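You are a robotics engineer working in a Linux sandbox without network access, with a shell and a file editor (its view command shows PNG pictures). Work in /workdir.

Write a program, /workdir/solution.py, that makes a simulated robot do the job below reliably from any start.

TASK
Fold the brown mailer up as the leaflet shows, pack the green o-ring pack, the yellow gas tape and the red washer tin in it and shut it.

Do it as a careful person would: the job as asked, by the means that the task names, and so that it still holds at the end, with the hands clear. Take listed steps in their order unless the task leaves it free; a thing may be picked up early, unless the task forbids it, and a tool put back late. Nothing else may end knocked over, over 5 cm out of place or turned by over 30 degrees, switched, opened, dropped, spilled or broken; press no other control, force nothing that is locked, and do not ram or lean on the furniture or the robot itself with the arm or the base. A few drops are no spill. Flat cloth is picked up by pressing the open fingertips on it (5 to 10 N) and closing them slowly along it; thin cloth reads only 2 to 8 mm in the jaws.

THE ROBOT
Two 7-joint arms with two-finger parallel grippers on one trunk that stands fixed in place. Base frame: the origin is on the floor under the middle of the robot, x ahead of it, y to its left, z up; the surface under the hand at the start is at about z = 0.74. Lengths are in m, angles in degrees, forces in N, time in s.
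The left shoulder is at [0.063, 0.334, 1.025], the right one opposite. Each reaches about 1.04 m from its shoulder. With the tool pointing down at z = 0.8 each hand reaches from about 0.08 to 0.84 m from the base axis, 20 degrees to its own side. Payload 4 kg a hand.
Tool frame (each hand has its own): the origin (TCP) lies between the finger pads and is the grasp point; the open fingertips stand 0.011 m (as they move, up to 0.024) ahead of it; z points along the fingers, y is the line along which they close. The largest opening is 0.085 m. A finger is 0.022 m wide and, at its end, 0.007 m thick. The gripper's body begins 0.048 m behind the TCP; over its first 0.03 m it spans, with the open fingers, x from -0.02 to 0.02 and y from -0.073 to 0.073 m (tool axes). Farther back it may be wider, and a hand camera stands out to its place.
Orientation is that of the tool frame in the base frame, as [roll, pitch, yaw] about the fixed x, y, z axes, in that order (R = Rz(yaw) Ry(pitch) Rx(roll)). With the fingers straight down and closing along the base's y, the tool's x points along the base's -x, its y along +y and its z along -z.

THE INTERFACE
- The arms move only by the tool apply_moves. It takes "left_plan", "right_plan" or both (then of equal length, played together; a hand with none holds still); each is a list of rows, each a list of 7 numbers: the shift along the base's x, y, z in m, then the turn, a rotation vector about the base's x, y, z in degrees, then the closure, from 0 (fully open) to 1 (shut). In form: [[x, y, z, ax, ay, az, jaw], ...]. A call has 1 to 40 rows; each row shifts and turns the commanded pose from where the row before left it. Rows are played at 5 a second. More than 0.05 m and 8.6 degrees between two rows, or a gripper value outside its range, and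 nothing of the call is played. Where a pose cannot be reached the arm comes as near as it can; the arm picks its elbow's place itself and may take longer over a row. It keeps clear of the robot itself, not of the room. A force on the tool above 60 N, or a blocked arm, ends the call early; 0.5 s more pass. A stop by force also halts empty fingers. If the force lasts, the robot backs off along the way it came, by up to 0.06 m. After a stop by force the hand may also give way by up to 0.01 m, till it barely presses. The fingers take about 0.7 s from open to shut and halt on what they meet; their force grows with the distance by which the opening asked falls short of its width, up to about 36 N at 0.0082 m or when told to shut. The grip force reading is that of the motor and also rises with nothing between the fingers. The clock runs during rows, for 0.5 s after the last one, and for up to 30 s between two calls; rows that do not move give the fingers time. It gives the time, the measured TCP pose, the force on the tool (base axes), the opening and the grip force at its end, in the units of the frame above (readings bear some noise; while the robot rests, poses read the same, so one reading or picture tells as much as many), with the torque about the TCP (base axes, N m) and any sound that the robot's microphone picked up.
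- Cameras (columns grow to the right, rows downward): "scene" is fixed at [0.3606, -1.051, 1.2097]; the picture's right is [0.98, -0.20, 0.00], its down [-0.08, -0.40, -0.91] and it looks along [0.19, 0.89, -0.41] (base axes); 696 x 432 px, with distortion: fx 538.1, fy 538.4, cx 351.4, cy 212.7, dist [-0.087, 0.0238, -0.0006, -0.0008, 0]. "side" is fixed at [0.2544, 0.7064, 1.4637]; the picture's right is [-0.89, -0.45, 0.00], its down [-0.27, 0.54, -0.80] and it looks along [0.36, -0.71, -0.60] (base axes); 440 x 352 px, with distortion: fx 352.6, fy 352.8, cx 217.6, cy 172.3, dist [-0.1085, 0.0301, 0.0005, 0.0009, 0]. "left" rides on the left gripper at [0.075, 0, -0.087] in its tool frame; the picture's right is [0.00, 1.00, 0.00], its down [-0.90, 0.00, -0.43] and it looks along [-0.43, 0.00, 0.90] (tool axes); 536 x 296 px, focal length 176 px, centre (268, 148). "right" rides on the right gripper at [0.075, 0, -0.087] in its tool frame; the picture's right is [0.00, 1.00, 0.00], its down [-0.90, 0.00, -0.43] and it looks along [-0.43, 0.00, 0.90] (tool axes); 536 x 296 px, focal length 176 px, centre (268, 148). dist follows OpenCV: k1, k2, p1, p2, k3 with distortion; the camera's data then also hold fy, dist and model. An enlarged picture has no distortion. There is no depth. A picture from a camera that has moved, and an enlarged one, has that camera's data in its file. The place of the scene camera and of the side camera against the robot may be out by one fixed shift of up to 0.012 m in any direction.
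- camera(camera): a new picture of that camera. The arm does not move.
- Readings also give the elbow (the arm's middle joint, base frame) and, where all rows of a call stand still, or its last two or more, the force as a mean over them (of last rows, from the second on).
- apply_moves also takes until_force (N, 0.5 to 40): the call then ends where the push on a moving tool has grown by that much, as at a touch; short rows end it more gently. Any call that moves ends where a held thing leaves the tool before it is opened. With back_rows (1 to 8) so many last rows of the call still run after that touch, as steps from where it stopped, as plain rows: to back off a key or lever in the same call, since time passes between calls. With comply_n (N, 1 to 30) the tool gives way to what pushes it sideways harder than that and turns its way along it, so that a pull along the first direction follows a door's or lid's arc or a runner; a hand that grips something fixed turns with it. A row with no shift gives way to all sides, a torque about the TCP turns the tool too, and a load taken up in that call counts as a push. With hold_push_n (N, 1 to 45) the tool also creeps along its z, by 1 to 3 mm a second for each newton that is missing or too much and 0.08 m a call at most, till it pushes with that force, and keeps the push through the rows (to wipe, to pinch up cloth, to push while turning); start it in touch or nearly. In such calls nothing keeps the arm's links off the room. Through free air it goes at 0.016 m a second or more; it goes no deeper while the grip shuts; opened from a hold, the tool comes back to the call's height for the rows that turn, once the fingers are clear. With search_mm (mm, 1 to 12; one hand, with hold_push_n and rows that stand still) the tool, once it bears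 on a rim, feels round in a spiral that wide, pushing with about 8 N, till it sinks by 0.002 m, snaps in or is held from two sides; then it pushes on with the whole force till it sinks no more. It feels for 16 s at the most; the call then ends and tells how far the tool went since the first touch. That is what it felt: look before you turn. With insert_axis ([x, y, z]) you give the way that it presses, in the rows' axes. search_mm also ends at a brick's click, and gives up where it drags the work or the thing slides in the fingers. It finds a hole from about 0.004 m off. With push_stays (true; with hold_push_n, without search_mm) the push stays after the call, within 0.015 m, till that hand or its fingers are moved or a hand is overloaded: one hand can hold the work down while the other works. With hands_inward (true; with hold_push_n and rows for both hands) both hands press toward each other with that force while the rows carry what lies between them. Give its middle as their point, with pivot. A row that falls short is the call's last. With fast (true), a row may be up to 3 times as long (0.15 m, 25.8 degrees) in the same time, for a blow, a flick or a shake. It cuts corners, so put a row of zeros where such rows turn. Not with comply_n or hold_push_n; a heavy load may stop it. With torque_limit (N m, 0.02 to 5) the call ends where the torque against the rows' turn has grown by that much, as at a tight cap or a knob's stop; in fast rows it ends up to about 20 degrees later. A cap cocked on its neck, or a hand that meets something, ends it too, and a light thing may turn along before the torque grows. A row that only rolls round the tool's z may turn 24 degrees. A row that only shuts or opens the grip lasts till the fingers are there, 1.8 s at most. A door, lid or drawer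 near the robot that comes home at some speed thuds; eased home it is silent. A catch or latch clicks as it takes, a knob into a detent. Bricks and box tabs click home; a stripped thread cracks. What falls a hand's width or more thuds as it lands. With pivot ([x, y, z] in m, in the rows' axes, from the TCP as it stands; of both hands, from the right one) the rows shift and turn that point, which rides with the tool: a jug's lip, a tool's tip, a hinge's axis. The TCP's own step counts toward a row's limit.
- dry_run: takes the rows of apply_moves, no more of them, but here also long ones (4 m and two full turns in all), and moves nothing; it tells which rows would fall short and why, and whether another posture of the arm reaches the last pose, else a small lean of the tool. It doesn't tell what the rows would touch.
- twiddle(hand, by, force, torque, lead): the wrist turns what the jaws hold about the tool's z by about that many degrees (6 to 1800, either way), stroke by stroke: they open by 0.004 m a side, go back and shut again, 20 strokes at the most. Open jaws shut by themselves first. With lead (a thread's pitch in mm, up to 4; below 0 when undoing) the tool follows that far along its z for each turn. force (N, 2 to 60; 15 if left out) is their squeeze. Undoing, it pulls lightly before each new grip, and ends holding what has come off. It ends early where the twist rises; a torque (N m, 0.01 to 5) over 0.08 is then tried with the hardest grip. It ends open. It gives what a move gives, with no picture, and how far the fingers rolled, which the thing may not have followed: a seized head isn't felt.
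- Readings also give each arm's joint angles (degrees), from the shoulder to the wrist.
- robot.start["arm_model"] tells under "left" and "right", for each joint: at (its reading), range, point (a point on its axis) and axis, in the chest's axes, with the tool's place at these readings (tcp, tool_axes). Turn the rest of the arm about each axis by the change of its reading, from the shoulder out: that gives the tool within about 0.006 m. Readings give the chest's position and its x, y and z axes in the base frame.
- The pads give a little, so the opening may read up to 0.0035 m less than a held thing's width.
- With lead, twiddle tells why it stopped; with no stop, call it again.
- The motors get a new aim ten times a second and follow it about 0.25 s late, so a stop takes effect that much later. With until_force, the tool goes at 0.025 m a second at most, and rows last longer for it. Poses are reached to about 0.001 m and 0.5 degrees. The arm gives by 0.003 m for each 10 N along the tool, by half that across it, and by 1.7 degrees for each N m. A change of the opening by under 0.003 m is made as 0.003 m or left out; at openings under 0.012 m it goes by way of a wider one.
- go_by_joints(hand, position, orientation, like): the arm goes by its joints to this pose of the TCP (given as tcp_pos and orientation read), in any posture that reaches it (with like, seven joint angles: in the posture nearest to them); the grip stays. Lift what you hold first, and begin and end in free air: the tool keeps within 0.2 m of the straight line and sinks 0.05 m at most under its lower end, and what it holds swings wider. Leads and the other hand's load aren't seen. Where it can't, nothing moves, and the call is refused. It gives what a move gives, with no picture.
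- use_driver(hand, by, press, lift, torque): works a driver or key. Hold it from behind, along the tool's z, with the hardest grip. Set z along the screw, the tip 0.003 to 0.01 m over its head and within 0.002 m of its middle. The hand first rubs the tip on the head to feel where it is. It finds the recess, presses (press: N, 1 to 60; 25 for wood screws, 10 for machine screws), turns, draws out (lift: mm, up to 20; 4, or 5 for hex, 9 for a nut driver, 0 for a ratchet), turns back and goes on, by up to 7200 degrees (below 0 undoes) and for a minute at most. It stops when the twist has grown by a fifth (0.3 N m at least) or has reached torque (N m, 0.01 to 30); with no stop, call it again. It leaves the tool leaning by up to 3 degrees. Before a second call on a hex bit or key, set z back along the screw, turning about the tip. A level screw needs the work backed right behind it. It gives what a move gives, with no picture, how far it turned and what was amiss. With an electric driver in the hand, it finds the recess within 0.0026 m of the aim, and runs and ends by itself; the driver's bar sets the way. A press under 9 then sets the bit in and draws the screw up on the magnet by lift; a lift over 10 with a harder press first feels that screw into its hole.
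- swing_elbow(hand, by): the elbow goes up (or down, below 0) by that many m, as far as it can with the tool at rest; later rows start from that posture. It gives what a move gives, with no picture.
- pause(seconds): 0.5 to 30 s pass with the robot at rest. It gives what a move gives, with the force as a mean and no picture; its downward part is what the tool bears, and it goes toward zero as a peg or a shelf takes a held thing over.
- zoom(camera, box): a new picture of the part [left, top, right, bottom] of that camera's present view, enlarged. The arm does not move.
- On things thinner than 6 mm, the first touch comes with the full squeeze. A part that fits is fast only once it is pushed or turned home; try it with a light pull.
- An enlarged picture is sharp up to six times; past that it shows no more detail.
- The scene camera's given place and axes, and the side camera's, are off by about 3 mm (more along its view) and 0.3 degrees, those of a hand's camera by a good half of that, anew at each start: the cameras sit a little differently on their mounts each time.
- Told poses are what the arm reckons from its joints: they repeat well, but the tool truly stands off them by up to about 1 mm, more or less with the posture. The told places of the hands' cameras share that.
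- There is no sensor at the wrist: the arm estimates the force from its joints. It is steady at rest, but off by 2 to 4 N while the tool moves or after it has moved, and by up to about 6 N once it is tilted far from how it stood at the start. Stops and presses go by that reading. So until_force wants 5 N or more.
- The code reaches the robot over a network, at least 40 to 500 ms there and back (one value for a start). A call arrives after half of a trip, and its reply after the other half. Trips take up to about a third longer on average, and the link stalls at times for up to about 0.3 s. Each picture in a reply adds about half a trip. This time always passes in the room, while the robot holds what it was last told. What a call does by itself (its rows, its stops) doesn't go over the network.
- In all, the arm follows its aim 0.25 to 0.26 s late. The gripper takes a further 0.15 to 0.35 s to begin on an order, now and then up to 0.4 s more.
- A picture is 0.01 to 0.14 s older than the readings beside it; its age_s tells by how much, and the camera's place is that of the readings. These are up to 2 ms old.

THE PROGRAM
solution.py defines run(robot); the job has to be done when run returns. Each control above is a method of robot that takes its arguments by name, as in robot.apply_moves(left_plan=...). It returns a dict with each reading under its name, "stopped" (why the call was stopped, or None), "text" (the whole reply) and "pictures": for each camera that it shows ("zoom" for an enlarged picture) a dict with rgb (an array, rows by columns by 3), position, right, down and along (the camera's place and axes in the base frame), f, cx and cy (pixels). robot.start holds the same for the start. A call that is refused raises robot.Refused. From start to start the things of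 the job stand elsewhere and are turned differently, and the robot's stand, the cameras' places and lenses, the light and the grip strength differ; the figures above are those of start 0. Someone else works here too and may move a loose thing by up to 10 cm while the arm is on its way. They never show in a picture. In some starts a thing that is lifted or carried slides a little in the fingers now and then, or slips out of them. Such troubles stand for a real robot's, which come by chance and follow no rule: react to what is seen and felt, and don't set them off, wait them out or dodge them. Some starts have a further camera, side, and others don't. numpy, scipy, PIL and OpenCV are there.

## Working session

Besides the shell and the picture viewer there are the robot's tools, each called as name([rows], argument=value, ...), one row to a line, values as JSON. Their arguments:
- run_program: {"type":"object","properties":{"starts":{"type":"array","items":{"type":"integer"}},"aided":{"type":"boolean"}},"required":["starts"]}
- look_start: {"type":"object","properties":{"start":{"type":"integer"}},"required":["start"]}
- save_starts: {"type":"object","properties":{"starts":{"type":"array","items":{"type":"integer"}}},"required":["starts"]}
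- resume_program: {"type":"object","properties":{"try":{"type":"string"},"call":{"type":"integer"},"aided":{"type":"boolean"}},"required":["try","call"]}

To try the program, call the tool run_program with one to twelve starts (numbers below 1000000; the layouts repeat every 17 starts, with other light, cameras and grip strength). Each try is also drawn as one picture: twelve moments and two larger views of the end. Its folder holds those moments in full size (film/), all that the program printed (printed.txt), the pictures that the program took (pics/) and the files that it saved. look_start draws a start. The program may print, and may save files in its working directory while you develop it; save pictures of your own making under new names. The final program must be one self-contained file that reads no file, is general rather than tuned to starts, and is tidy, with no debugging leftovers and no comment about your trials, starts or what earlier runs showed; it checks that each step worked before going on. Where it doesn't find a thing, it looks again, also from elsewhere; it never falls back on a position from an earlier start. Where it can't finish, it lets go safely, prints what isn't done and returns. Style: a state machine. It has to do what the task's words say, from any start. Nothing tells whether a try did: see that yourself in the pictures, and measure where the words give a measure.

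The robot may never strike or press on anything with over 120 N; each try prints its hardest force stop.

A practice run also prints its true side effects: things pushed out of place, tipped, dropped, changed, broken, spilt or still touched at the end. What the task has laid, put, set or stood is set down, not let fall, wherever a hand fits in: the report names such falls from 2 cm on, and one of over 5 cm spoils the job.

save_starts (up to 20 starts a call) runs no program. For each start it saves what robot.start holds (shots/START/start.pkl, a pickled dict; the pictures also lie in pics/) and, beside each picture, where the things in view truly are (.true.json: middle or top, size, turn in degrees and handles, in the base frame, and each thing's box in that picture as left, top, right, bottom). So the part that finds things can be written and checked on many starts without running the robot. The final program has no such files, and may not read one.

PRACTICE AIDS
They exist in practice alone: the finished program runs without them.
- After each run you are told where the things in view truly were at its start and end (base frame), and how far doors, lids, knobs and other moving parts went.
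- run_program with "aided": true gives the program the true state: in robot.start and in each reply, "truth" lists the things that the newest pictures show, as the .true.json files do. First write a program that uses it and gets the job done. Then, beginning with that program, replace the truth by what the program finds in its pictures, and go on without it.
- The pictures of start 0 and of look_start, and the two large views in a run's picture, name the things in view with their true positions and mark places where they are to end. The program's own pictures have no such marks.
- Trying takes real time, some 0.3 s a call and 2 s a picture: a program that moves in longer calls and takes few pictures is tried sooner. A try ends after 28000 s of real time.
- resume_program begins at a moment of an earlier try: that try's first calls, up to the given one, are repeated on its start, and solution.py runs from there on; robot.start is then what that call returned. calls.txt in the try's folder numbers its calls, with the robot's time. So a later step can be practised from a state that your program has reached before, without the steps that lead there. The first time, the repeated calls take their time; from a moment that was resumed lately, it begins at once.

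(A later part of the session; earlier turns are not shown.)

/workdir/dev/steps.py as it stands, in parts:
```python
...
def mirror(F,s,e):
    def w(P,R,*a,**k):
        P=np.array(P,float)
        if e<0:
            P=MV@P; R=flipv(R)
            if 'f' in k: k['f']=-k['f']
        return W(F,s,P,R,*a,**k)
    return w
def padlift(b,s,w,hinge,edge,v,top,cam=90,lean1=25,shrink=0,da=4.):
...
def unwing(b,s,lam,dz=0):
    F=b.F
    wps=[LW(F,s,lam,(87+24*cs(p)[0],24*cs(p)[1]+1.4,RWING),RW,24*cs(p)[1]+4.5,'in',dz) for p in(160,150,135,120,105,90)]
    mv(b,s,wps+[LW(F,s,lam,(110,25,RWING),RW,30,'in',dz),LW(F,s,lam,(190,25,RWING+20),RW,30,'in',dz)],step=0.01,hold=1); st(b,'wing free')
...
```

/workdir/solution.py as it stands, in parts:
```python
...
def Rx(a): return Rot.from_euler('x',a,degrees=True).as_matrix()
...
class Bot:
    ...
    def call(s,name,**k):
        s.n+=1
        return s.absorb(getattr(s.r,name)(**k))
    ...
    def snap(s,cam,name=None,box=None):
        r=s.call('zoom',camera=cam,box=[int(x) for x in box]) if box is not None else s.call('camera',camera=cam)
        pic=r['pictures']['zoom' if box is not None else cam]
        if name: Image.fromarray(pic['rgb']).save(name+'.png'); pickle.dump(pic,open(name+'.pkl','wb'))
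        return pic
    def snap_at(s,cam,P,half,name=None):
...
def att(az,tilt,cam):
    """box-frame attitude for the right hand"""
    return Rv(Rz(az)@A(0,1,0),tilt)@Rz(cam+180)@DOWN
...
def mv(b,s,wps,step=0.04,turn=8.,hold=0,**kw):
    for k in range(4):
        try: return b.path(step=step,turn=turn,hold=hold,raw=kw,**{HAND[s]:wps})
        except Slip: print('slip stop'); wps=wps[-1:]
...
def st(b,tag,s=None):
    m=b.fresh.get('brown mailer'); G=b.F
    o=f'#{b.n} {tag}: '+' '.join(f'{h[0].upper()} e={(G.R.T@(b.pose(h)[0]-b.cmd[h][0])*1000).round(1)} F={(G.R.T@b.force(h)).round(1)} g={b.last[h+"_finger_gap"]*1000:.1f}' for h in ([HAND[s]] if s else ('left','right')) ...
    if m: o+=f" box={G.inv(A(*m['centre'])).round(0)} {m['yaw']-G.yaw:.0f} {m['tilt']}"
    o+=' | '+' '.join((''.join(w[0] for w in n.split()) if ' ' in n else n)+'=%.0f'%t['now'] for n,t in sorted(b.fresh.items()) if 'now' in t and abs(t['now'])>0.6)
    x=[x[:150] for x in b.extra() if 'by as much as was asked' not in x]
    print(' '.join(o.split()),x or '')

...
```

```bash
cd /workdir; cat dev/lib0.py dev/kin.py dev/lib1.py dev/lib2.py
```

```text
import numpy as np, cv2, pickle, json
from PIL import Image
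from scipy.spatial.transform import Rotation as Rot

def Rz(a): return Rot.from_euler('z',a,degrees=True).as_matrix()
def Ry(a): return Rot.from_euler('y',a,degrees=True).as_matrix()
def Rx(a): return Rot.from_euler('x',a,degrees=True).as_matrix()
def Rv(ax,a): ax=np.array(ax,float); return Rot.from_rotvec(ax/np.linalg.norm(ax)*a,degrees=True).as_matrix()
DOWN=np.diag([-1.,1,-1])
A=lambda *x: np.array(x,float)
np.set_printoptions(precision=4,suppress=True,linewidth=200)

_log=open('log.txt','w')
def print(*a):
    _log.write(' '.join(str(x) for x in a)+'\n'); _log.flush()
class Halt(Exception): pass
class Slip(Halt): pass
def run(robot):
    try: main(robot)
    except Halt: print('HALT')
class Bot:
    def __init__(s,robot):
        s.r=robot; s.last=robot.start; s.n=0
        s.jaw={h:float(np.clip(1-s.last[h+'_finger_gap']/0.085,0,1)) for h in('left','right')}
        for h in s.jaw:
            if s.jaw[h]>0.97: s.jaw[h]=1.
        s.cmd={h:s.pose(h) for h in s.jaw}
        s.cams=dict(robot.start.get('pictures',{})); s.things={}; s.absorb(s.last)
    def pose(s,h):
        return np.array(s.last[h+'_tcp_pos']),Rot.from_euler('xyz',s.last[h+'_orientation'],degrees=True).as_matrix()
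    def force(s,h): return np.array(s.last.get(h+'_mean force',s.last[h+'_ft_force']))
    def absorb(s,r):
        if 'left_tcp_pos' in r: s.last=r
        if 'truth' in r:
            s.fresh={t['name'].replace('brown mailer ',''):t for t in r['truth']}
            s.things.update(s.fresh)
        return r
    def call(s,name,**k):
        s.n+=1
        return s.absorb(getattr(s.r,name)(**k))
    def angles(s,tag=''):
        m=s.fresh.get('brown mailer',{})
        print(f'{s.last["t"]} {tag}',m.get('centre'),m.get('yaw'),m.get('tilt'),' '.join((''.join(w[0] for w in n.split()) if ' ' in n else n)+'=%.0f'%t['now'] for n,t in sorted(s.fresh.items()) if 'now' in t))
    def extra(s):
        return [l for l in s.last['text'].split('\n') if not l.startswith(('left_','right_','chest','t:','left joints','right joints'))]
    def show(s,tag='',hands=('left','right')):
        print(f'{s.last["t"]} {tag}',*[f'{h[0].upper()} tip={s.tip(h).round(1)} e={((s.pose(h)[0]-s.cmd[h][0])*1000).round(1)} F={(s.F.R.T@s.force(h)).round(1)} g={s.last[h+"_finger_gap"]}' for h in hands],[x[:130] for x in s.extra() if 'by as much as was asked' not in x] or '')
    def tip(s,h):
        p,R=s.pose(h); return s.F.inv(p+R[:,2]*0.024)
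    def path(s,step=0.03,turn=7.,hold=0,raw=None,**hands):
        """hands: left=[(p,R,jaw),...] same number of waypoints"""
        kw=raw or {}
        n=len(next(iter(hands.values())))
        rows={h:[] for h in hands}; cur={h:(*s.cmd[h],s.jaw[h]) for h in hands}; marks=[]
        for i in range(n):
            tg={}
            for h in hands:
                w=tuple(hands[h][i])+(None,)*3
                tg[h]=tuple(c if x is None else x for x,c in zip(w,cur[h]))
            d={h:(np.array(tg[h][0])-cur[h][0],Rot.from_matrix(tg[h][1]@cur[h][1].T).as_rotvec(degrees=True)) for h in hands}
            k=max(1,*[int(np.ceil(max(np.linalg.norm(a)/step,np.linalg.norm(b)/turn)-1e-6)) for a,b in d.values()])
            for h in hands:
                for j in range(k):
                    rows[h].append([*(d[h][0]/k),*(d[h][1]/k),float(cur[h][2]+(tg[h][2]-cur[h][2])*(j+1)/k)])
                cur[h]=(np.array(tg[h][0],float),tg[h][1],tg[h][2])
        for h in hands: rows[h]+=[[0,0,0,0,0,0,float(cur[h][2])]]*hold
        N=len(rows[h])
        for i in range(0,N,40):
            r=s.call('apply_moves',**{h+'_plan':[[float(x) for x in q] for q in rows[h][i:i+40]] for h in hands},**kw)
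            short='out of reach' in r['text']
            if r['stopped'] or short: break
        for h in hands:
            s.jaw[h]=cur[h][2]
            s.cmd[h]=s.pose(h) if (r['stopped'] or short or 'hold_push_n' in kw or 'comply_n' in kw) else cur[h][:2]
        if r['stopped'] and 'left the tool' in r['stopped']: raise Slip
        if short or (r['stopped'] and 'by as much as was asked' not in r['stopped']): s.show('STOP',list(hands)); print(s.extra()); s.snap('scene','fail'); raise Halt
        return r
    def go(s,h,p=None,R=None,jaw=None,step=0.04,turn=8.,hold=0,**kw):
        return s.path(step=step,turn=turn,hold=hold,raw=kw,**{h:[(p,R,jaw)]})
    def snap(s,cam,name=None,box=None):
        r=s.call('zoom',camera=cam,box=[int(x) for x in box]) if box is not None else s.call('camera',camera=cam)
        pic=r['pictures']['zoom' if box is not None else cam]
        if name: Image.fromarray(pic['rgb']).save(name+'.png'); pickle.dump(pic,open(name+'.pkl','wb'))
        return pic
    def snap_at(s,cam,P,half,name=None):
        if cam in('left','right'):
            p,R=s.pose(cam); c=dict(position=p+R@A(.075,0,-.087),right=R@A(0,1,0),down=R@A(-.902,0,-.431),along=R@A(-.431,0,.902),f=175.8,cx=268,cy=148,rgb=np.zeros((296,536)))
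        else:
            if cam not in s.cams: s.cams[cam]=s.snap(cam)
            c=s.cams[cam]
        d=np.array(P)-c['position']; z=d@c['along']
        x,y=c['cx']+c['f']*(d@c['right'])/z,c['cy']+c['f']*(d@c['down'])/z; w=half*c['f']/z
        H,W=c['rgb'].shape[:2]
        return s.snap(cam,name,[max(0,x-w),max(0,y-w*H/W),min(W,x+w),min(H,y+w*H/W)])

class Arm:
    def __init__(s,model,chest):
        s.q0=np.array(model['at']); s.rng=np.array(model['range']); s.pt=np.array(model['point'])+chest
        ax=np.array(model['axis']); s.ax=ax/np.linalg.norm(ax,axis=1)[:,None]
        s.tcp=np.array(model['tcp'])+chest; u,_,vt=np.linalg.svd(np.array(model['tool_axes']).T); s.R0=u@vt
        s.K=np.array([[[0,-a[2],a[1]],[a[2],0,-a[0]],[-a[1],a[0],0]] for a in s.ax]); s.K2=s.K@s.K
        s.side=np.sign(s.pt[0,1])
    def fk(s,q):
        d=np.radians(np.array(q)-s.q0); R=np.eye(3); t=np.zeros(3); P=np.zeros((7,3)); W=np.zeros((7,3))
        for i in range(7):
            P[i]=R@s.pt[i]+t; W[i]=R@s.ax[i]
            Ri=np.eye(3)+np.sin(d[i])*s.K[i]+(1-np.cos(d[i]))*s.K2[i]
            t=t+R@(s.pt[i]-Ri@s.pt[i]); R=R@Ri
        return R@s.tcp+t,R@s.R0,P,W
    def ik(s,p,R,q,n=60,up=1.):
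        q=np.array(q,float); lo,hi=s.rng[:,0]+2,s.rng[:,1]-2
        for k in range(n):
            t,Rt,P,W=s.fk(q)
            e=np.r_[p-t,0.3*Rot.from_matrix(R@Rt.T).as_rotvec()]
            J=np.r_[np.cross(W,t-P).T,0.3*W.T]
            Jp=J.T@np.linalg.inv(J@J.T+1e-4*np.eye(6))
            g=np.r_[np.cross(W[:3],P[3]-P[:3])[:,2],np.zeros(4)]*up
            g+=(np.exp(-(q-lo)/8)-np.exp(-(hi-q)/8))*0.6
            dq=np.degrees(Jp@e+(g-Jp@(J@g))*(0.5 if k<n-8 else 0))
            q=np.clip(q+dq*min(1,15/max(np.abs(dq).max(),1e-9)),lo,hi)
        return q,np.linalg.norm(e),P
    def best(s,p,R,flip=False):
        w=p-0.31*R[:,2]-s.pt[1]; out=[]
        for q7 in(-100,0,100):
          for q5,q6 in (((110,-60),(-110,-60)) if flip else ((0,70),(0,-40))):
            q,e,P=s.ik(p,R,[-np.degrees(np.arctan2(w[1],w[0]))*-s.ax[0,2],30,0,90,q5,q6,q7])
            m=np.minimum(q-s.rng[:,0],s.rng[:,1]-q).min()
            out.append((e*1000-P[3,2]*2-min(m,30)*0.02+((q[5]<0)!=flip)*2,q,e,P[3],m))
        return min(out,key=lambda o:o[0])[1:]

def tool(z,x):
    z=np.array(z,float); z/=np.linalg.norm(z); x=np.array(x,float); x-=z*(x@z); x/=np.linalg.norm(x)
    return np.c_[x,np.cross(z,x),z]
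def lean(az,tilt,cam):
    """wrist leans by tilt toward azimuth az; camera on azimuth cam (before leaning)"""
    return Rv(Rz(az)@A(0,1,0),tilt)@Rz(cam+180)@DOWN

TIP=0.024
def setup(robot):
    b=Bot(robot)
    try: st=robot.start; model=st['arm_model']; pickle.dump(model,open('model.pkl','wb'))
    except KeyError: model=MODEL
    b.arms={h:Arm(model[h],A(0,0,1.0248)) for h in('left','right')}
    return b
def jump(b,h,p,R,flip=False):
    q,e,elb,m=b.arms[h].best(p,R,flip)
    r=b.call('go_by_joints',hand=h,position=[float(x) for x in p],orientation=[float(x) for x in Rot.from_matrix(R).as_euler('xyz',degrees=True)],like=[float(x) for x in q])
    b.cmd[h]=b.pose(h)
    if np.abs(q-b.last[h+'_joint angles']).max()>15 or b.extra(): print('jump',h,q.round(0),b.last[h+'_joint angles'],b.extra())
def at(P,R,y=0,x=0,tip=TIP): return np.array(P)-R@A(x,y,tip)
class Frame:
    def __init__(s,c,yaw): s.c=A(c[0],c[1],0.74); s.yaw=yaw; s.R=Rz(yaw)
    def __call__(s,u,v,w): return s.c+s.R@A(u,v,w)/1000
    def inv(s,P): return s.R.T@(P-s.c)*1000
def true_frame(b):
    m=b.things['brown mailer']; a=b.things['left front ear']['pivot']; c=b.things['right front ear']['pivot']
    return Frame(m['centre'],m['yaw'])
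MODEL={'left': {'at': [19.8, 24.09, -21.58, 73.95, 8.67, 83.56, 139.44], 'range': [[-175.0, 175.0], [-126.0, 126.0], [-175.0, 175.0], [2.0, 145.0], [-175.0, 175.0], [-117.0, 117.0], [-175.0, 175.0]], 'point': [[0.06, 0.33, -0.1284], [0.0618, 0.3351, 0.0], [0.1448, 0.312, 0.1921], [0.2216, 0.278, 0.3851], [0.3747, 0.1383, 0.3626], [0.4545, 0.0696, 0.3507], [0.4543, 0.0695, 0.1832]], 'axis': [[0.0, 0.0, -1.0], [0.3388, 0.9409, 0.0], [0.3841, -0.1383, 0.9129], [0.6309, 0.7612, -0.1501], [0.754, -0.6471, -0.1125], [0.6512, 0.7589, -0.0003], [-0.0005, 0.0001, -1.0]], 'slides': [False, False, False, False, False, False, False], 'tcp': [0.4542, 0.0695, 0.0412], 'tool_axes': [[-1.0, 0.0012, 0.0005], [0.0012, 1.0, 0.0001], [-0.0005, 0.0001, -1.0]]}, 'right': {'at': [-49.36, 32.79, -87.23, 87.35, 32.73, 90.69, 143.07], 'range': [[-175.0, 175.0], [-126.0, 126.0], [-175.0, 175.0], [2.0, 145.0], [-175.0, 175.0], [-117.0, 117.0], [-175.0, 175.0]], 'point': [[0.06, -0.33, -0.1284], [0.0559, -0.3335, 0.0], [0.1253, -0.4241, 0.1769], [0.1962, -0.5063, 0.3572], [0.3597, -0.377, 0.3633], [0.4443, -0.3133, 0.3646], [0.4443, -0.313, 0.1972]], 'axis': [[0.0, 0.0, 1.0], [0.7588, 0.6513, 0.0], [-0.3527, 0.4109, -0.8407], [-0.5102, 0.6687, 0.5409], [-0.7999, -0.6, -0.0128], [-0.6001, 0.8, 0.0003], [-0.0004, -0.0006, 1.0]], 'slides': [False, False, False, False, False, False, False], 'tcp': [0.4443, -0.3129, 0.0551], 'tool_axes': [[-1.0, 0.0009, -0.0004], [0.0009, 1.0, 0.0006], [0.0004, 0.0006, -1.0]]}}
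def tf(b):
    T=b.fresh if 'brown mailer' in b.fresh else b.things
    m=T['brown mailer']; yaw=m['yaw']
    return Frame(m['centre'],yaw)
def cs(a): return np.cos(np.radians(a)),np.sin(np.radians(a))

HAND={1:'right',-1:'left'}
def reach(gap): return 24-(56.75-np.sqrt(57**2-(gap/2-5.3)**2))
def att(az,tilt,cam):
    """box-frame attitude for the right hand"""
    return Rv(Rz(az)@A(0,1,0),tilt)@Rz(cam+180)@DOWN
MU=np.diag([-1.,1,1]); MV=np.diag([1.,-1,1])
def flipv(R): return MV@R@MV
def W(F,s,P,R,gap=0.,f=0,x=0,dz=0):
    """waypoint: box point P (mm) at the tip; f=+-1 picks a finger's inner edge (tool y), for side s"""
    t=np.array(P,float)-R@A(x,f*gap/2,reach(gap)-dz)
    if s<0: t=MU@t; R=MU@R@MV
    return F(*t),F.R@R,float(np.clip(1-gap/85,0,1))
def slerp(R0,R1,t): return Rot.from_rotvec(Rot.from_matrix(R1@R0.T).as_rotvec()*t).as_matrix()@R0
def mv(b,s,wps,step=0.04,turn=8.,hold=0,**kw):
    for k in range(4):
        try: return b.path(step=step,turn=turn,hold=hold,raw=kw,**{HAND[s]:wps})
        except Slip: print('slip stop'); wps=wps[-1:]
def jmp(b,s,w,flip=False):
    h=HAND[s]; p,R=b.pose(h)
    if abs(b.jaw[h]-w[2])>0.02: b.go(h,jaw=w[2])
    jump(b,h,w[0],w[1],flip)
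def up(b,s,d=0.1):
    p,R=b.pose(HAND[s]); mv(b,s,[(p+A(0,0,d),R,None)])
def check(b,s,wps,tag=''):
    arm=b.arms[HAND[s]]; q=arm.best(*wps[0][:2])[0]; worst=0; mm=np.full(7,999.)
    for w in wps:
        q,e,P=arm.ik(w[0],w[1],q,n=25); worst=max(worst,e); mm=np.minimum(mm,np.minimum(q-arm.rng[:,0],arm.rng[:,1]-q))
    return f'{tag} err {worst*1000:.1f} margins {mm.round(0)}'
def st(b,tag,s=None):
    m=b.fresh.get('brown mailer'); G=b.F
    o=f'#{b.n} {tag}: '+' '.join(f'{h[0].upper()} e={(G.R.T@(b.pose(h)[0]-b.cmd[h][0])*1000).round(1)} F={(G.R.T@b.force(h)).round(1)} g={b.last[h+"_finger_gap"]*1000:.1f}' for h in ([HAND[s]] if s else ('left','right')))
    if m: o+=f" box={G.inv(A(*m['centre'])).round(0)} {m['yaw']-G.yaw:.0f} {m['tilt']}"
    o+=' | '+' '.join((''.join(w[0] for w in n.split()) if ' ' in n else n)+'=%.0f'%t['now'] for n,t in sorted(b.fresh.items()) if 'now' in t and abs(t['now'])>0.6)
    x=[x[:150] for x in b.extra() if 'by as much as was asked' not in x]
    print(' '.join(o.split()),x or '')
```

```bash
cd /workdir; cat dev/steps.py; cat dev/e3.py; cat dev/m.sh dev/p.sh dev/q.sh; cat dev/v.py
```

```text
def hold(b,s,P,R,gap=85,f=25):
    F=b.F; P=A(*P)
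    jmp(b,s,W(F,s,P+A(0,0,100),R,gap))
    mv(b,s,[W(F,s,P+A(0,0,5),R,gap)])
    b.go(HAND[s],hold=6,hold_push_n=f,push_stays=True)
def unhold(b,s,d=0.1):
    h=HAND[s]; b.cmd[h]=b.pose(h); up(b,s,d)
def ear_axes(th,ph):
    """back wall at th, right ear at ph: along ear, along wall, inner normal"""
    c,s=cs(th); e2=A(0,c,s); n0=A(0,-s,c); cp,sp=cs(ph)
    return A(1,0,0)*cp+n0*sp,e2,n0*cp-A(1,0,0)*sp
def ear_pose(th,ph,beta,a,r,off=0.):
    e1,e2,n=ear_axes(th,ph); cb,sb=cs(beta)
    return A(95,59,1.4)+a*e1+r*e2+off*n,tool(-(cb*e1+sb*e2),-sb*e1+cb*e2)
def mirror(F,s,e):
    def w(P,R,*a,**k):
        P=np.array(P,float)
        if e<0:
            P=MV@P; R=flipv(R)
            if 'f' in k: k['f']=-k['f']
        return W(F,s,P,R,*a,**k)
    return w
def padlift(b,s,w,hinge,edge,v,top,cam=90,lean1=25,shrink=0,da=4.):
    R=att(0,5,cam); fo=1 if R[0,1]>0 else -1
    q=lambda P,R=R:w(P,R,85,f=fo)
    jmp(b,s,q((edge+6,v,80)))
    mv(b,s,[q((edge+6,v,6))],hold=1)
    mv(b,s,[q((edge+6,v,-3))],step=0.002,until_force=5)
    z0=(b.pose(HAND[s])[0][2]-q((0,0,0))[0][2])*1000-0.2
    mv(b,s,[q((edge+6,v,z0)),q((edge-5,v,z0))],step=0.003,hold=1); st(b,f'preload {z0:.1f}',s)
    L=lambda a:edge-hinge-5-shrink*a/top
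    wps=[q((hinge+L(a)*cs(a)[0],v,z0+L(a)*cs(a)[1]),att(0,5+max(0,a-2*da)*(lean1-5)/(top-2*da),cam)) for a in np.r_[np.arange(1,6)*da/2,np.arange(3.25*da,top+1,da)]]
    for k in range(0,len(wps),4): mv(b,s,wps[k:k+4],hold=1); st(b,'lifted',s)
    return q
def raise_ears(b,s):
    F=b.F=tf(b)
    hold(b,-s,(20,0,2.8),att(0,0,90))
    for e in(1,-1):
        F=b.F=tf(b); w=mirror(F,s,e)
        q=padlift(b,s,w,95,150,88,77,cam=90*e)
        mv(b,s,[q((125,88,62),att(0,25,90*e)),q((170,88,70),att(0,25,90*e)),q((180,88,100),att(0,25,90*e))]); st(b,'free',s)
    unhold(b,-s); st(b,'unhold')
def wall(b,s,e,top=165,beta=22,ph0=37,a=28,r=34):
    F=b.F=tf(b); w=mirror(F,s,e)
    ph=lambda th:np.interp(th,[0,60,90,125,140,150,160,170],[ph0,18,5,-8,-18,-36,-55,-70])
    P,R=ear_pose(0,ph0,beta,a,r); e1=ear_axes(0,ph0)[0]
    jmp(b,s,w(P+e1*45+A(60,0,120),R,22),flip=True)
    mv(b,s,[w(P+e1*40,R,22),w(P,R,22)],step=0.02,hold=1); st(b,'around',s)
    mv(b,s,[w(P,R,0)],hold=5); st(b,'pinched',s)
    arc=lambda t0,t1:[w(*ear_pose(th,ph(th),beta,a,r),0.) for th in np.linspace(t0,t1,int(abs(t1-t0)/5)+2)[1:]]
    t0=0
    for t1 in (140,150,155,160,top):
        mv(b,s,arc(t0,t1),hold=2); st(b,str(t1),s); t0=t1
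        if b.force(HAND[s])[2]>20: break
    mv(b,s,arc(t0,92),hold=2); st(b,'92',s)
    P,R=ear_pose(92,ph(92),beta,a,r)
    mv(b,s,[w(P,R,22)],hold=4); mv(b,s,[w(P-R[:,2]*60,R,22),w(P+A(130,0,120),R,22)],hold=1); b.snap_at('side',F(0,e*30,50),0.25,f's{e+1}'); st(b,'free',s)
def ears(b,s,top=170,ph0=-35):
    F=b.F=tf(b)
    hold(b,-s,(12,-5,2.8),att(0,0,270),f=20)
    for e in(-1,1):
        F=b.F=tf(b)
        th=b.things['back wall' if e>0 else 'front wall']['now']
        def q(ph,a=38,off=0,r=13):
            e1,e2,n=ear_axes(th,ph); c,sn=cs(ph); t=1.4+11*abs(c)+4.5*abs(sn)+off
            P=A(95,59,1.4)+a*e1+r*e2-t*n; P[1]*=e
            return W(F,s,P,att(-12*np.clip((ph-90)/60,0,1)*(e>0),50,270))
        P=A(175,e*115,20); R=att(0,50,270)
        if e<0: jmp(b,s,W(F,s,P+A(60,0,110),R))
        mv(b,s,[W(F,s,P+A(25,0,30),R),W(F,s,P,R),q(ph0,off=6)],hold=1); st(b,'behind',s)
        t0=ph0
        for t1 in(top,):
            mv(b,s,[q(t) for t in np.linspace(t0,t1,int((t1-t0)/10)+2)[1:]],step=0.01,hold=1); st(b,str(t1),s); t0=t1
        mv(b,s,[q(t) for t in np.arange(top-10,79,-10)]+[W(F,s,(135,e*20,25),R),W(F,s,(190,e*20,35),R)],step=0.02,hold=1); b.snap(HAND[-s]); st(b,'free',s)
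    mv(b,s,[W(F,s,(250,0,150),R)])
    unhold(b,-s,0.2); park(b,-s); st(b,'unhold')
def park(b,s):
    p,R=b.pose(HAND[s]); mv(b,s,[(A(0.45,-s*0.33,1.0),R,None)])
def side(b,s):
    F=b.F=tf(b); v=-8; cam=270
    hold(b,-s,(70,-13,2.8),att(0,0,0),gap=0,f=22); st(b,'hold'); F=b.F=tf(b)
    q=padlift(b,s,mirror(F,s,1),98,240,v,30,cam=cam,lean1=18,shrink=2,da=2.)
    fo=1 if att(0,5,cam)[0,1]>0 else -1
    lo=lambda u,w,al,g=85:W(F,s,(u,v,w),att(0,al,cam),g,f=fo)
    hi=lambda u,w,al,g:W(F,s,(u,v,w),att(0,al,cam),g,f=-fo)
    mv(b,s,[lo(240,68,20),lo(255,60,35),lo(255,13,64)],hold=1); st(b,'free',s)
    wps=[lo(204,13,64)]+[lo(98+97*cs(a)[0],1.4+97*cs(a)[1],np.interp(a,[10,25],[64,70])) for a in np.arange(16,105,8)]
    mv(b,s,wps[:5],step=0.015,hold=1); st(b,'half')
    mv(b,s,wps[5:],step=0.015,hold=1); st(b,'raised'); F=b.F=tf(b)
    mv(b,s,[lo(75,96,70,g) for g in np.linspace(85,0,8)],hold=2); st(b,'closed',s)
    mv(b,s,[lo(66,95,50,0),lo(60,91,25,0),lo(58,84,0,0)],step=0.01,hold=1); st(b,'over',s)
    mv(b,s,[hi(58,84,0,g) for g in np.linspace(0,70,8)],hold=2); st(b,'straddle',s)
    mv(b,s,[hi(54,68,0,64),hi(54,58,0,52)],step=0.005,hold=2); st(b,'level',s)
    mv(b,s,[hi(56,48,0,47),hi(60,40,0,42)],step=0.005,hold=2); st(b,'down',s)
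    mv(b,s,[lo(102,28,0,38),lo(102,7,0,38)],hold=1,step=0.01); st(b,'low',s)
    mv(b,s,[lo(100,7,0,g) for g in(32,26,20,16,12)],hold=1); st(b,'12',s)
    mv(b,s,[W(F,s,(94.5,v,7),att(0,0,cam),0)],hold=4); st(b,'shut',s)
    mv(b,s,[W(F,s,(94,v,7),att(0,0,cam),30)],hold=4); st(b,'open',s)
    up(b,s,0.14); unhold(b,-s,0.15)
def nudge(b,s,e,top=95):
    F=b.F=tf(b)
    R=att(10,70,90) if e>0 else att(-20,45,270)
    def q(th,off=0,u=78):
        c,sn=cs(th); r=52
        return W(F,s,(u,e*(59+r*c+(1.4+9+off)*sn),1.4+r*sn-(10+off)*c),R)
    P=A(170,e*120,70)
    jmp(b,s,W(F,s,P+A(60,0,80),R))
    mv(b,s,[W(F,s,P,R),q(70,8,110),q(70,8),q(70)],hold=1); st(b,'at',s)
    for t in (85,90,top):
        mv(b,s,[q(t)],step=0.005,hold=2); st(b,str(t),s)
    mv(b,s,[q(75)],step=0.005,hold=2); st(b,'back',s)
    mv(b,s,[W(F,s,P,R),W(F,s,P+A(60,0,80),R)]); st(b,'free',s)
HL=A(0,61,70.4)
def LW(F,s,lam,P,R,gap,toward=None,dz=0):
    """lid frame waypoint; P=(u,d,r); toward: 'in' picks the finger on the lid's inner side"""
    Q=Rx(90-lam); f=0 if toward is None else (-1 if toward=='in' else 1)*np.sign(R[1,1])
    return W(F,s,HL+Q@A(P[0],-P[1],P[2])+A(0,0,dz),Q@R,gap,f=f)
RW=att(0,80,180); RWING=76
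def sweep(phi,a):
    c,sn=cs(phi); return a*c+1.4*sn,a*sn-1.4*c-np.interp(phi,[75,105],[7,0])
def wing(b,s,lam=90):
    F=b.F
    def q(phi,a=40,g=85):
        x,d=sweep(phi,a); return LW(F,s,lam,(87+x,d,RWING),RW,g,'in')
    jmp(b,s,LW(F,s,lam,(230,-25,RWING+40),RW,85,'in'))
    mv(b,s,[LW(F,s,lam,(170,-25,RWING),RW,85,'in'),q(-20)],hold=1); st(b,'behind')
    mv(b,s,[q(p) for p in range(-10,91,10)],hold=1); st(b,'90')
    mv(b,s,[q(p,np.interp(p,[90,150],[40,36])) for p in range(100,151,10)],hold=1); st(b,'150')
    mv(b,s,[q(150,36,g) for g in(75,65,55,47,41)]+[LW(F,s,lam,(55,1.4,RWING),RW,g) for g in(30,20,10,0)],hold=4); st(b,'flat')
def unwing(b,s,lam,dz=0):
    F=b.F
    wps=[LW(F,s,lam,(87+24*cs(p)[0],24*cs(p)[1]+1.4,RWING),RW,24*cs(p)[1]+4.5,'in',dz) for p in(160,150,135,120,105,90)]
    mv(b,s,wps+[LW(F,s,lam,(110,25,RWING),RW,30,'in',dz),LW(F,s,lam,(190,25,RWING+20),RW,30,'in',dz)],step=0.01,hold=1); st(b,'wing free')
def tuck(b,s,u=25):
    F=b.F; R=att(0,0,0)
    def q(phi,a=42,g=85):
        x,d=sweep(phi,a); return LW(F,s,90,(u,d,114+x),R,g,'in')
    mv(b,s,[LW(F,s,90,(u,0,108),R,30)],hold=3)
    mv(b,s,[LW(F,s,90,(u,0,190),R,30),LW(F,s,90,(u,-25,190),R,85,'in')],hold=2)
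    mv(b,s,[q(p) for p in range(-20,91,10)],hold=1); st(b,'t90')
    mv(b,s,[q(p) for p in range(100,151,10)],hold=1); st(b,'t150')
    mv(b,s,[q(150,42,g) for g in(70,55,40,30)]+[LW(F,s,90,(u,-2,76),R,18,'out')],hold=3); st(b,'tflat')
    mv(b,s,[q(150,42,g) for g in(30,45,60)]+[q(p,42,60) for p in range(140,69,-10)]+[LW(F,s,90,(u+60,30,200),R,60,'in')],hold=1); st(b,'tfree')
def shut(b,s=1):
    F=b.F; dz=-4
    g=lambda sd,lam:LW(F,sd,lam,(55,1.4,RWING),RW,0,dz=dz)
    both=lambda a,c:b.path(step=0.02,turn=5,hold=1,**{HAND[s]:a,HAND[-s]:c})
    ls=np.arange(90,37,-4.)
    both([g(s,l) for l in ls[:7]],[g(-s,l) for l in ls[:7]]); st(b,'66')
    both([g(s,l) for l in ls[7:]],[g(-s,l) for l in ls[7:]]); st(b,'38')
    unwing(b,s,38)
    R=Rx(-52)@att(0,0,180)
    b.call('pause',seconds=8); b.snap('right'); st(b,'paused')
    a=lambda lam,gap,d=-1.4,r=76,R=R:LW(F,s,lam,(15,d,r),R,gap,'out')
    top=lambda gap:(lambda w:(w[0]+A(0,0,0.08),w[1],w[2]))(a(38,gap))
    mv(b,s,[(lambda w:(w[0]+F.R@A(s*0.14,0,0.02),w[1],w[2]))(top(85))]); st(b,'above')
    mv(b,s,[top(85),a(38,85)],hold=1); st(b,'astride'); b.snap_at('scene',F(0,0,100),0.25,'s0')
    mv(b,s,[a(38,g_) for g_ in(75,65,55,48,42,38)],hold=3); st(b,'tucked'); b.snap_at('scene',F(0,0,100),0.25,'s1')
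    both([a(l,38) for l in(34,30,26)],[g(-s,l) for l in(34,30,26)]); st(b,'26'); b.snap_at('scene',F(0,0,100),0.25,'s2')
    mv(b,s,[a(26,g_) for g_ in(48,60)],hold=2); st(b,'eased')
    unwing(b,-s,26)
    mv(b,s,[a(26,g_) for g_ in(72,85)],hold=2)
    up_=lambda lam:Rx(lam-90)@att(270,10,180)
    mv(b,s,[a(l,85,R=up_(l)) for l in(22,16,10,5,0)],step=0.008,hold=1); st(b,'0'); b.snap_at('scene',F(0,0,100),0.25,'s3')
    mv(b,s,[a(0,85,d=6,R=up_(0))],step=0.003,hold=2); st(b,'press')
    mv(b,s,[a(0,85,d=-40,R=up_(0))],step=0.02,hold=2); st(b,'free'); b.snap_at('scene',F(0,0,100),0.25,'s4')
def main(robot):
    b=setup(robot); F=b.F=Frame((0.535,0.001),-91)
    b.jaw={'left':1.,'right':1.}
    shut(b)
#!/bin/bash
cd /workdir; dev/mk.sh dev/lib0.py dev/kin.py dev/lib1.py dev/lib2.py dev/steps.py dev/e3.py
#!/bin/bash
d=$(ls -d /workdir/runs/* | tail -1); cat $d/log.txt | cut -c1-${1:-260}
#!/bin/bash
/workdir/dev/p.sh ${1:-260} | sed 's/[lr][bf]e=[0-9]* //g;s/[lr][iow][iwt]=[0-9]* //g;s/[bf]w=\(8[5-9]\|9[0-2]\) //g'
import sys,glob,os
from PIL import Image,ImageDraw
d=sorted(glob.glob('/workdir/runs/*'))[-1] if sys.argv[1]=='-' else glob.glob('/workdir/runs/'+sys.argv[1]+'*')[0]
sc=float(sys.argv[2]); fs=[f for p in sys.argv[3:] for f in sorted(glob.glob(f'{d}/{p}.png'),key=lambda f:(len(f),f))]
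w,h=int(696*sc),int(434*sc); nc=min(len(fs),max(1,int(1400/w))); W=Image.new('RGB',(w*nc,h*((len(fs)+nc-1)//nc)))
for j,f in enumerate(fs):
    im=Image.open(f).convert('RGB'); im.thumbnail((w,h),Image.LANCZOS)
    im=im.point(lambda x:255*(x/255)**0.75)
    ImageDraw.Draw(im).text((3,3),os.path.basename(f),fill='yellow'); W.paste(im,((j%nc)*w,(j//nc)*h))
W.save('/tmp/v.png')
```

View /workdir/start0/pics/000_scene.png

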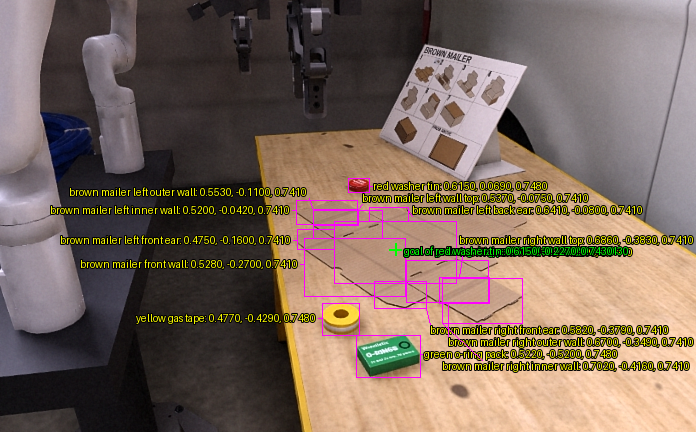

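```bash
cd /workdir; cat runs/040_start1/log.txt | cut -c1-300; ls runs/040_start1; python3 dev/v.py 040 0.66 's?'; diff <(sed -n '/^def padlift/,/^def raise_ears/p;/^def side/,/^def nudge/p' runs/033_start1/solution.py) <(sed -n '/^def padlift/,/^def raise_ears/p;/^def side/,/^def nudge/p' dev/steps.py); sed -n '/^def main/,$p' runs/037_start1/solution.py; sed -n '/^def main/,$p' runs/038_start1/solution.py; sed -n '/^def drag/,$p' runs/023_start1/solution.py | head -60
```

```text
#1 66: L e=[-0.2 -0.5 4.4] F=[-4.3 1.7 6.6] g=7.2 R e=[-0.1 -0.4 4.6] F=[2.2 0.6 6.2] g=7.6 box=[-0. 3. 1.] 0 0 | bw=91 liw=93 llw=172 low=90 lwt=86 lid=22 riw=98 rlw=172 row=90 rwt=82 tf=82 
#2 38: L e=[-0.6 -1. 3.6] F=[-3.5 0.8 8. ] g=7.2 R e=[-0.1 -1.2 3.6] F=[ 2.9 -0.2 4.5] g=7.6 box=[-0. 3. 2.] 0 0 | fw=90 liw=93 llw=172 low=90 lwt=86 lid=51 riw=98 rlw=172 row=90 rwt=82 tf=82 
#3 wing free: L e=[ 1. -0.4 3.3] F=[-1. 2. 8.4] g=7.2 R e=[-0.6 -0.4 1.1] F=[ 1. -0.4 -1.3] g=28.8 box=[1. 4. 2.] 0 0 | bw=91 fw=90 liw=93 llw=172 low=90 lwt=86 lid=51 rlw=101 row=90 rwt=82 tf=82 
#5 paused: L e=[ 1.1 -0.5 3.3] F=[-0.9 2.3 8.1] g=7.2 R e=[-0.3 -0.3 1.2] F=[ 0.7 -0.2 -1.2] g=28.8 box=[1. 4. 1.] 0 0 | bw=91 fw=90 liw=93 llw=172 low=90 lwt=86 lid=51 rlw=101 row=90 rwt=82 tf=81 
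#6 above: L e=[ 1.2 -0.5 3.3] F=[-0.5 2.3 7.5] g=7.2 R e=[ 0.2 -0.5 -0.2] F=[-0.4 -1.1 0.9] g=85.3 box=[2. 4. 2.] 0 0 | bw=91 fw=90 liw=93 llw=172 low=90 lwt=86 lid=51 riw=98 rlw=101 rwt=82 tf=81 
#7 astride: L e=[ 1.2 -0.6 3.2] F=[-0.5 2.1 7.8] g=7.2 R e=[ 0. -0.9 0.3] F=[ 1.2 -2. -0.4] g=85.3 box=[2. 4. 2.] 0 0 | bw=91 fw=90 liw=93 llw=172 low=90 lwt=86 lid=51 riw=98 rlw=101 rwt=82 tf=81 
#10 tucked: L e=[ 1.5 -0.5 3.2] F=[0. 2.5 7.6] g=7.2 R e=[-0.7 -1.7 1. ] F=[ 1.1 -4.3 2.3] g=36.9 box=[2. 4. 2.] 0 0 | bw=91 fw=90 lfe=90 liw=93 llw=172 low=90 lwt=86 lid=51 rlw=101 rwt=82 tf=109 
#12 26: L e=[0.6 0.7 3.2] F=[1.4 4.2 6.8] g=7.2 R e=[-0.7 -1.1 0.6] F=[-0.4 -3.9 0.8] g=36.9 box=[1. 5. 2.] 1 0 | fw=90 lfe=90 liw=93 llw=172 low=90 lwt=86 lid=63 riw=98 rlw=101 rwt=82 tf=108 
#14 eased: L e=[ 0.4 -0.5 2.9] F=[0.1 1.4 6. ] g=7.2 R e=[-0.1 -0.8 0.6] F=[-0.2 -1.5 0.3] g=60.8 box=[1. 4. 2.] 0 0 | fw=90 lfe=90 liw=93 llw=172 low=90 lwt=86 lid=63 riw=98 rlw=101 rwt=82 tf=106 
#15 wing free: L e=[0.1 0.1 0.5] F=[-0. 2. 0.9] g=30.4 R e=[-0.9 -0.7 1. ] F=[ 0.2 -1.6 1.4] g=61.2 box=[-71. -7. 1.] 0 0 | lfe=90 liw=93 llw=103 low=90 lwt=86 lid=57 riw=98 rlw=101 row=90 rwt=82 tf=94 
#17 0: L e=[0.3 0.1 0.5] F=[-0.1 2. 0.9] g=30.4 R e=[-1.3 1. 3.9] F=[ 0.7 -1.6 6.6] g=86.0 box=[-70. -9. 1.] -1 0 | fw=90 lfe=90 liw=93 llw=103 low=90 lwt=86 riw=98 rlw=101 row=90 rwt=82 tf=68 
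#19 press: L e=[0.3 0. 0.5] F=[-0.2 2. 0.8] g=30.4 R e=[-1.3 2.9 7.8] F=[ 1.5 0.1 13. ] g=86.8 box=[-70. -9. 1.] -1 0 | fw=91 lfe=90 liw=93 llw=103 low=90 lwt=86 riw=98 rlw=101 row=90 rwt=82 tf=61 
#20 free: L e=[0.3 0.1 0.5] F=[-0.2 2. 0.8] g=30.4 R e=[-0.6 -0.4 0.1] F=[ 0.8 -1.8 0.4] g=85.3 box=[-69. -11. 1.] -2 0 | lfe=90 liw=93 llw=103 low=90 lwt=86 lid=55 riw=98 rlw=101 row=90 rwt=82 tf=70 
calls.txt
film
film.png
log.txt
model.pkl
pics
printed.txt
s0.pkl
s0.png
s1.pkl
s1.png
s2.pkl
s2.png
s3.pkl
s3.png
s4.pkl
s4.png
solution.py
1,2c1,2
< def padlift(b,s,w,hinge,edge,v,top,cam=90,lean1=25):
<     R=att(0,5,cam); fo=1 if R[0,1]>0 else -1; L=edge-hinge-5
---
> def padlift(b,s,w,hinge,edge,v,top,cam=90,lean1=25,shrink=0,da=4.):
>     R=att(0,5,cam); fo=1 if R[0,1]>0 else -1
9,10c9,11
<     wps=[q((hinge+L*cs(a)[0],v,z0+L*cs(a)[1]),att(0,5+max(0,a-8)*(lean1-5)/(top-8),cam)) for a in np.r_[np.arange(2,12,2.),np.arange(13,top+1,4.)]]
<     mv(b,s,wps,hold=1); st(b,'lifted',s)
---
>     L=lambda a:edge-hinge-5-shrink*a/top
>     wps=[q((hinge+L(a)*cs(a)[0],v,z0+L(a)*cs(a)[1]),att(0,5+max(0,a-2*da)*(lean1-5)/(top-2*da),cam)) for a in np.r_[np.arange(1,6)*da/2,np.arange(3.25*da,top+1,da)]]
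>     for k in range(0,len(wps),4): mv(b,s,wps[k:k+4],hold=1); st(b,'lifted',s)
15,16c16,17
<     hold(b,-s,(70,-15,2.8),att(0,0,0),gap=0,f=30); st(b,'hold'); F=b.F=tf(b)
<     q=padlift(b,s,mirror(F,s,1),170.5,240,v,81,cam=cam)
---
>     hold(b,-s,(70,-13,2.8),att(0,0,0),gap=0,f=22); st(b,'hold'); F=b.F=tf(b)
>     q=padlift(b,s,mirror(F,s,1),98,240,v,30,cam=cam,lean1=18,shrink=2,da=2.)
20c21
<     mv(b,s,[lo(200,75,25),lo(255,75,35),lo(255,13,64)],hold=1); st(b,'free',s)
---
>     mv(b,s,[lo(240,68,20),lo(255,60,35),lo(255,13,64)],hold=1); st(b,'free',s)
def main(robot):
    b=setup(robot); F=b.F=tf(b); s=-1; cam=270
    p=lambda w,g,ga,v=10,u=94:W(F,s,(u,v,w),att(270,ga,cam),g)
    def sw(t): st(b,t+' tipw=%.1f'%((b.pose('left')[0][2]-0.74)*1000+b.pose('left')[1][2,2]*reach(b.last['left_finger_gap']*1000)),s)
    sw('start')
    mv(b,s,[p(7,14,0,-8)],hold=2); sw('14')
    mv(b,s,[p(20,14,0,-8),p(20,14,22)],hold=1); sw('tilt')
    for w in(10,4,-2):
        mv(b,s,[p(w,14,22)],hold=2); sw(f'w{w}')
    mv(b,s,[p(-2,0,22)],hold=3); sw('shut')
    mv(b,s,[p(-2,24,22)],hold=4); sw('open')
    mv(b,s,[p(30,24,22),p(130,24,0)],hold=1); sw('up')
    unhold(b,1,0.15); park(b,1); park(b,-1)
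    b.snap_at('side',F(0,0,60),0.2,'s0'); b.snap_at('scene',F(0,0,100),0.25,'s1'); st(b,'end')
def main(robot):
    b=setup(robot); F=b.F=tf(b); R=att(0,0,0)
    jmp(b,1,LW(F,1,90,(25,0,200),R,40))
    mv(b,1,[LW(F,1,90,(25,0,108),R,40)],hold=1); mv(b,1,[LW(F,1,90,(25,0,108),R,0)],hold=4); st(b,'held')
    wing(b,-1); b.snap_at('scene',F(0,0,130),0.3,'s0')
    tuck(b,1); b.snap_at('scene',F(0,0,130),0.3,'s1')
    wing(b,1); b.snap_at('side',F(0,0,130),0.3,'s2')
    unwing(b,1,90); b.snap_at('scene',F(0,0,130),0.3,'s3'); st(b,'end')
def drag(b,goal,u=205):
    F=b.F=tf(b); R=att(0,0,90)
    b.path(**{HAND[s]:[W(F,s,(u,0,6),R)] for s in(1,-1)})
    b.path(hold=8,raw=dict(hold_push_n=8),left=[(None,)],right=[(None,)])
    wp={}
    for s in(1,-1):
        z=b.pose(HAND[s])[0][2]; wp[HAND[s]]=[]
        for t in np.linspace(0,1,8)[1:]:
            G=Frame(F.c+(goal.c-F.c)*t,F.yaw+(goal.yaw-F.yaw)*t); p,Rr,j=W(G,s,(u,0,0),R); p[2]=z
            wp[HAND[s]].append((p,Rr,j))
    b.path(step=0.012,turn=4,hold=2,raw=dict(hold_push_n=8),**wp)
    b.path(**{HAND[s]:[(b.pose(HAND[s])[0]+A(0,0,.08),)] for s in(1,-1)})
def main(robot):
    b=setup(robot); F=b.F=tf(b)
    drag(b,Frame((0.535,0),-90))
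    b.path(left=[(F(-250,0,250),)],right=[(F(250,0,250),)])
    raise_ears(b,1)
    mv(b,-1,[(F(-330,-80,300),)])
    wall(b,1,1)
    wall(b,1,-1)
    print('calls',b.n)
```

View /tmp/v.png

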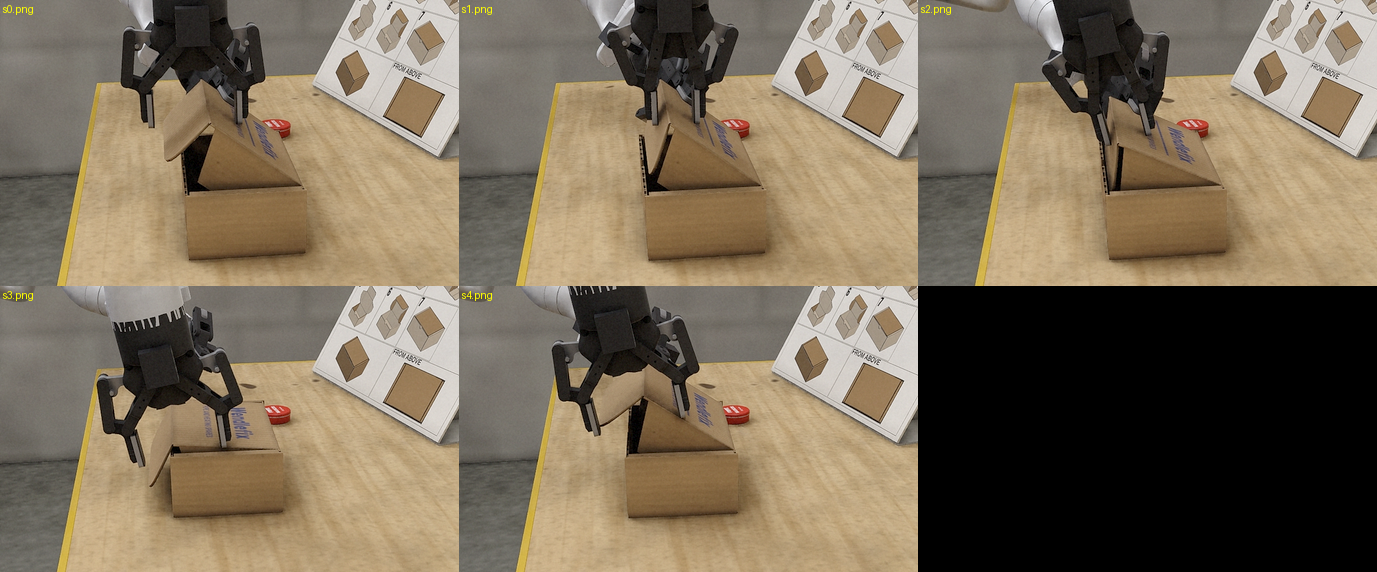

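```bash
cd /workdir; python3 - <<'E'
import re
s=open('dev/steps.py').read(); g=open('runs/033_start1/solution.py').read()
def grab(t,a,b): return t[t.index('def '+a):t.index('def '+b)]
s=s.replace(grab(s,'padlift','raise_ears'),grab(g,'padlift','raise_ears'))
s=s.replace("q=padlift(b,s,mirror(F,s,1),98,240,v,30,cam=cam,lean1=18,shrink=2,da=2.)","q=padlift(b,s,mirror(F,s,1),170.5,240,v,81,cam=cam)").replace("lo(240,68,20),lo(255,60,35)","lo(200,75,25),lo(255,75,35)")
i=s.index("    both([a(l,38) for l in(34,30,26)]")
s=s[:i]+'''    unwing(b,-s,38); b.snap_at('scene',F(0,0,100),0.25,'s2')
    mv(b,s,[a(l,38) for l in(34,30,26,22)],step=0.005,hold=1); st(b,'22')
    mv(b,s,[a(22,g_) for g_ in(48,60,72,85)],hold=2); st(b,'eased')
    up_=lambda lam:Rx(lam-90)@att(270,10,180)
    mv(b,s,[a(l,85,R=up_(l)) for l in(18,14,10,5,0)],step=0.008,hold=1); st(b,'0'); b.snap_at('scene',F(0,0,100),0.25,'s3')
    mv(b,s,[a(0,85,d=6,R=up_(0))],step=0.003,hold=2); st(b,'press')
    mv(b,s,[a(0,85,d=-40,R=up_(0))],step=0.02,hold=2); st(b,'free'); b.snap_at('scene',F(0,0,100),0.25,'s4')
    b.call('pause',seconds=20); b.snap_at('scene',F(0,0,100),0.25,'s5'); st(b,'later')
'''
s=s.replace("    b.call('pause',seconds=8); b.snap('right'); st(b,'paused')\n","")
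open('dev/steps.py','w').write(s)
E
dev/m.sh; cat dev/mk.sh
```

```text
#!/bin/bash
cd /workdir; cat "$@" > solution.py; python3 -m py_compile solution.py
```

resume_program(try="038_start1", call=242, aided=true)

```text
start 1: the program ran to its end; ended at 661 s after 21 calls; force stops 0; side effects: mailer lid is still touched; picture: runs/041_start1/film.png
truly, at the start (base frame, m): brown mailer middle [0.564, -0.061, 0.741], turned -89.0 degrees; green o-ring pack middle [0.703, -0.289, 0.748], turned 65.0 degrees; brown mailer inside top [0.568, -0.061, 0.743], turned -89.0 degrees; yellow gas tape middle [0.573, -0.407, 0.748], turned -91.0 degrees; red washer tin middle [0.624, 0.303, 0.748], turned 99.0 degrees; brown mailer left front ear middle [0.469, 0.058, 0.741], turned to -0.0 degrees (shut 90.0, open 0.0); brown mailer left outer wall middle [0.561, 0.072, 0.741], turned to -0.0 degrees (shut 90.0, open 0.0); brown mailer left wall top middle [0.56, 0.11, 0.741], turned to 0.0 degrees (shut 90.0, open 0.0); brown mailer left inner wall middle [0.559, 0.147, 0.741], turned to 0.0 degrees (shut 90.0, open 0.0); brown mailer front wall middle [0.47, -0.063, 0.741], turned to 0.0 degrees (shut 90.0, open 0.0); brown mailer right inner wall middle [0.568, -0.269, 0.741], turned to 0.0 degrees (shut 90.0, open 0.0); brown mailer right front ear middle [0.474, -0.184, 0.741], turned to -0.0 degrees (shut 90.0, open 0.0); brown mailer right wall top middle [0.568, -0.232, 0.741], turned to 0.0 degrees (shut 90.0, open 0.0); brown mailer right outer wall middle [0.567, -0.194, 0.741], turned to -0.0 degrees (shut 90.0, open 0.0); brown mailer left back ear middle [0.653, 0.062, 0.741], turned to 0.0 degrees (shut 90.0, open 0.0); brown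 mailer back wall middle [0.657, -0.059, 0.741], turned to -0.0 degrees (shut 90.0, open 0.0)
truly, at the end (base frame, m): brown mailer middle [0.528, -0.001, 0.741], turned -91.0 degrees; green o-ring pack middle [0.703, -0.289, 0.748], turned 65.0 degrees; brown mailer inside top [0.532, -0.001, 0.743], turned -91.0 degrees; yellow gas tape middle [0.573, -0.407, 0.748], turned -91.0 degrees; red washer tin middle [0.624, 0.303, 0.748], turned 99.0 degrees; brown mailer tuck flap middle [0.461, 0.001, 0.851], turned to 64.9 degrees (shut 90.0, open 0.0); brown mailer lid middle [0.536, -0.001, 0.84], turned to 58.6 degrees (shut 90.0, open 0.0); brown mailer front wall middle [0.47, 0.0, 0.776], turned to 90.6 degrees (shut 90.0, open 0.0); brown mailer right lid wing middle [0.521, -0.083, 0.818], turned to 101.0 degrees (shut 90.0, open 0.0); brown mailer right wall top middle [0.526, -0.096, 0.811], turned to 81.6 degrees (shut 90.0, open 0.0); brown mailer left lid wing middle [0.525, 0.08, 0.818], turned to 103.2 degrees (shut 90.0, open 0.0); brown mailer right inner wall middle [0.526, -0.092, 0.778], turned to 97.7 degrees (shut 90.0, open 0.0); brown mailer right outer wall middle [0.526, -0.1, 0.776], turned to 89.7 degrees (shut 90.0, open 0.0); brown mailer left wall top middle [0.531, 0.094, 0.811], turned to 86.2 degrees (shut 90.0, open 0.0); brown mailer back wall middle [0.586, -0.003, 0.776], turned to 91.1 degrees (shut 90.0, open 0.0); brown mailer left front ear middle [0.498, 0.095, 0.774], turned to 89.5 degrees (shut 90.0, open 0.0)
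truly, parts that move: brown mailer left front ear turns from 90 (shut) to 0 (open) degrees: -0 at the start, -0 to 89.5 on the way, 89.5 at the end; brown mailer left outer wall turns from 90 (shut) to 0 (open) degrees: -0 at the start, -0 to 89.6 on the way, 89.6 at the end; brown mailer left wall top turns from 90 (shut) to 0 (open) degrees: 0 at the start, 0 to 86.2 on the way, 86.2 at the end; brown mailer left inner wall turns from 90 (shut) to 0 (open) degrees: 0 at the start, 0 to 93.2 on the way, 93.2 at the end; brown mailer front wall turns from 90 (shut) to 0 (open) degrees: 0 at the start, 0 to 91.1 on the way, 90.6 at the end; brown mailer right inner wall turns from 90 (shut) to 0 (open) degrees: 0 at the start, 0 to 97.7 on the way, 97.7 at the end; brown mailer right front ear turns from 90 (shut) to 0 (open) degrees: -0 at the start, -0 to -0 on the way, -0 at the end; brown mailer right wall top turns from 90 (shut) to 0 (open) degrees: 0 at the start, 0 to 81.6 on the way, 81.6 at the end
```

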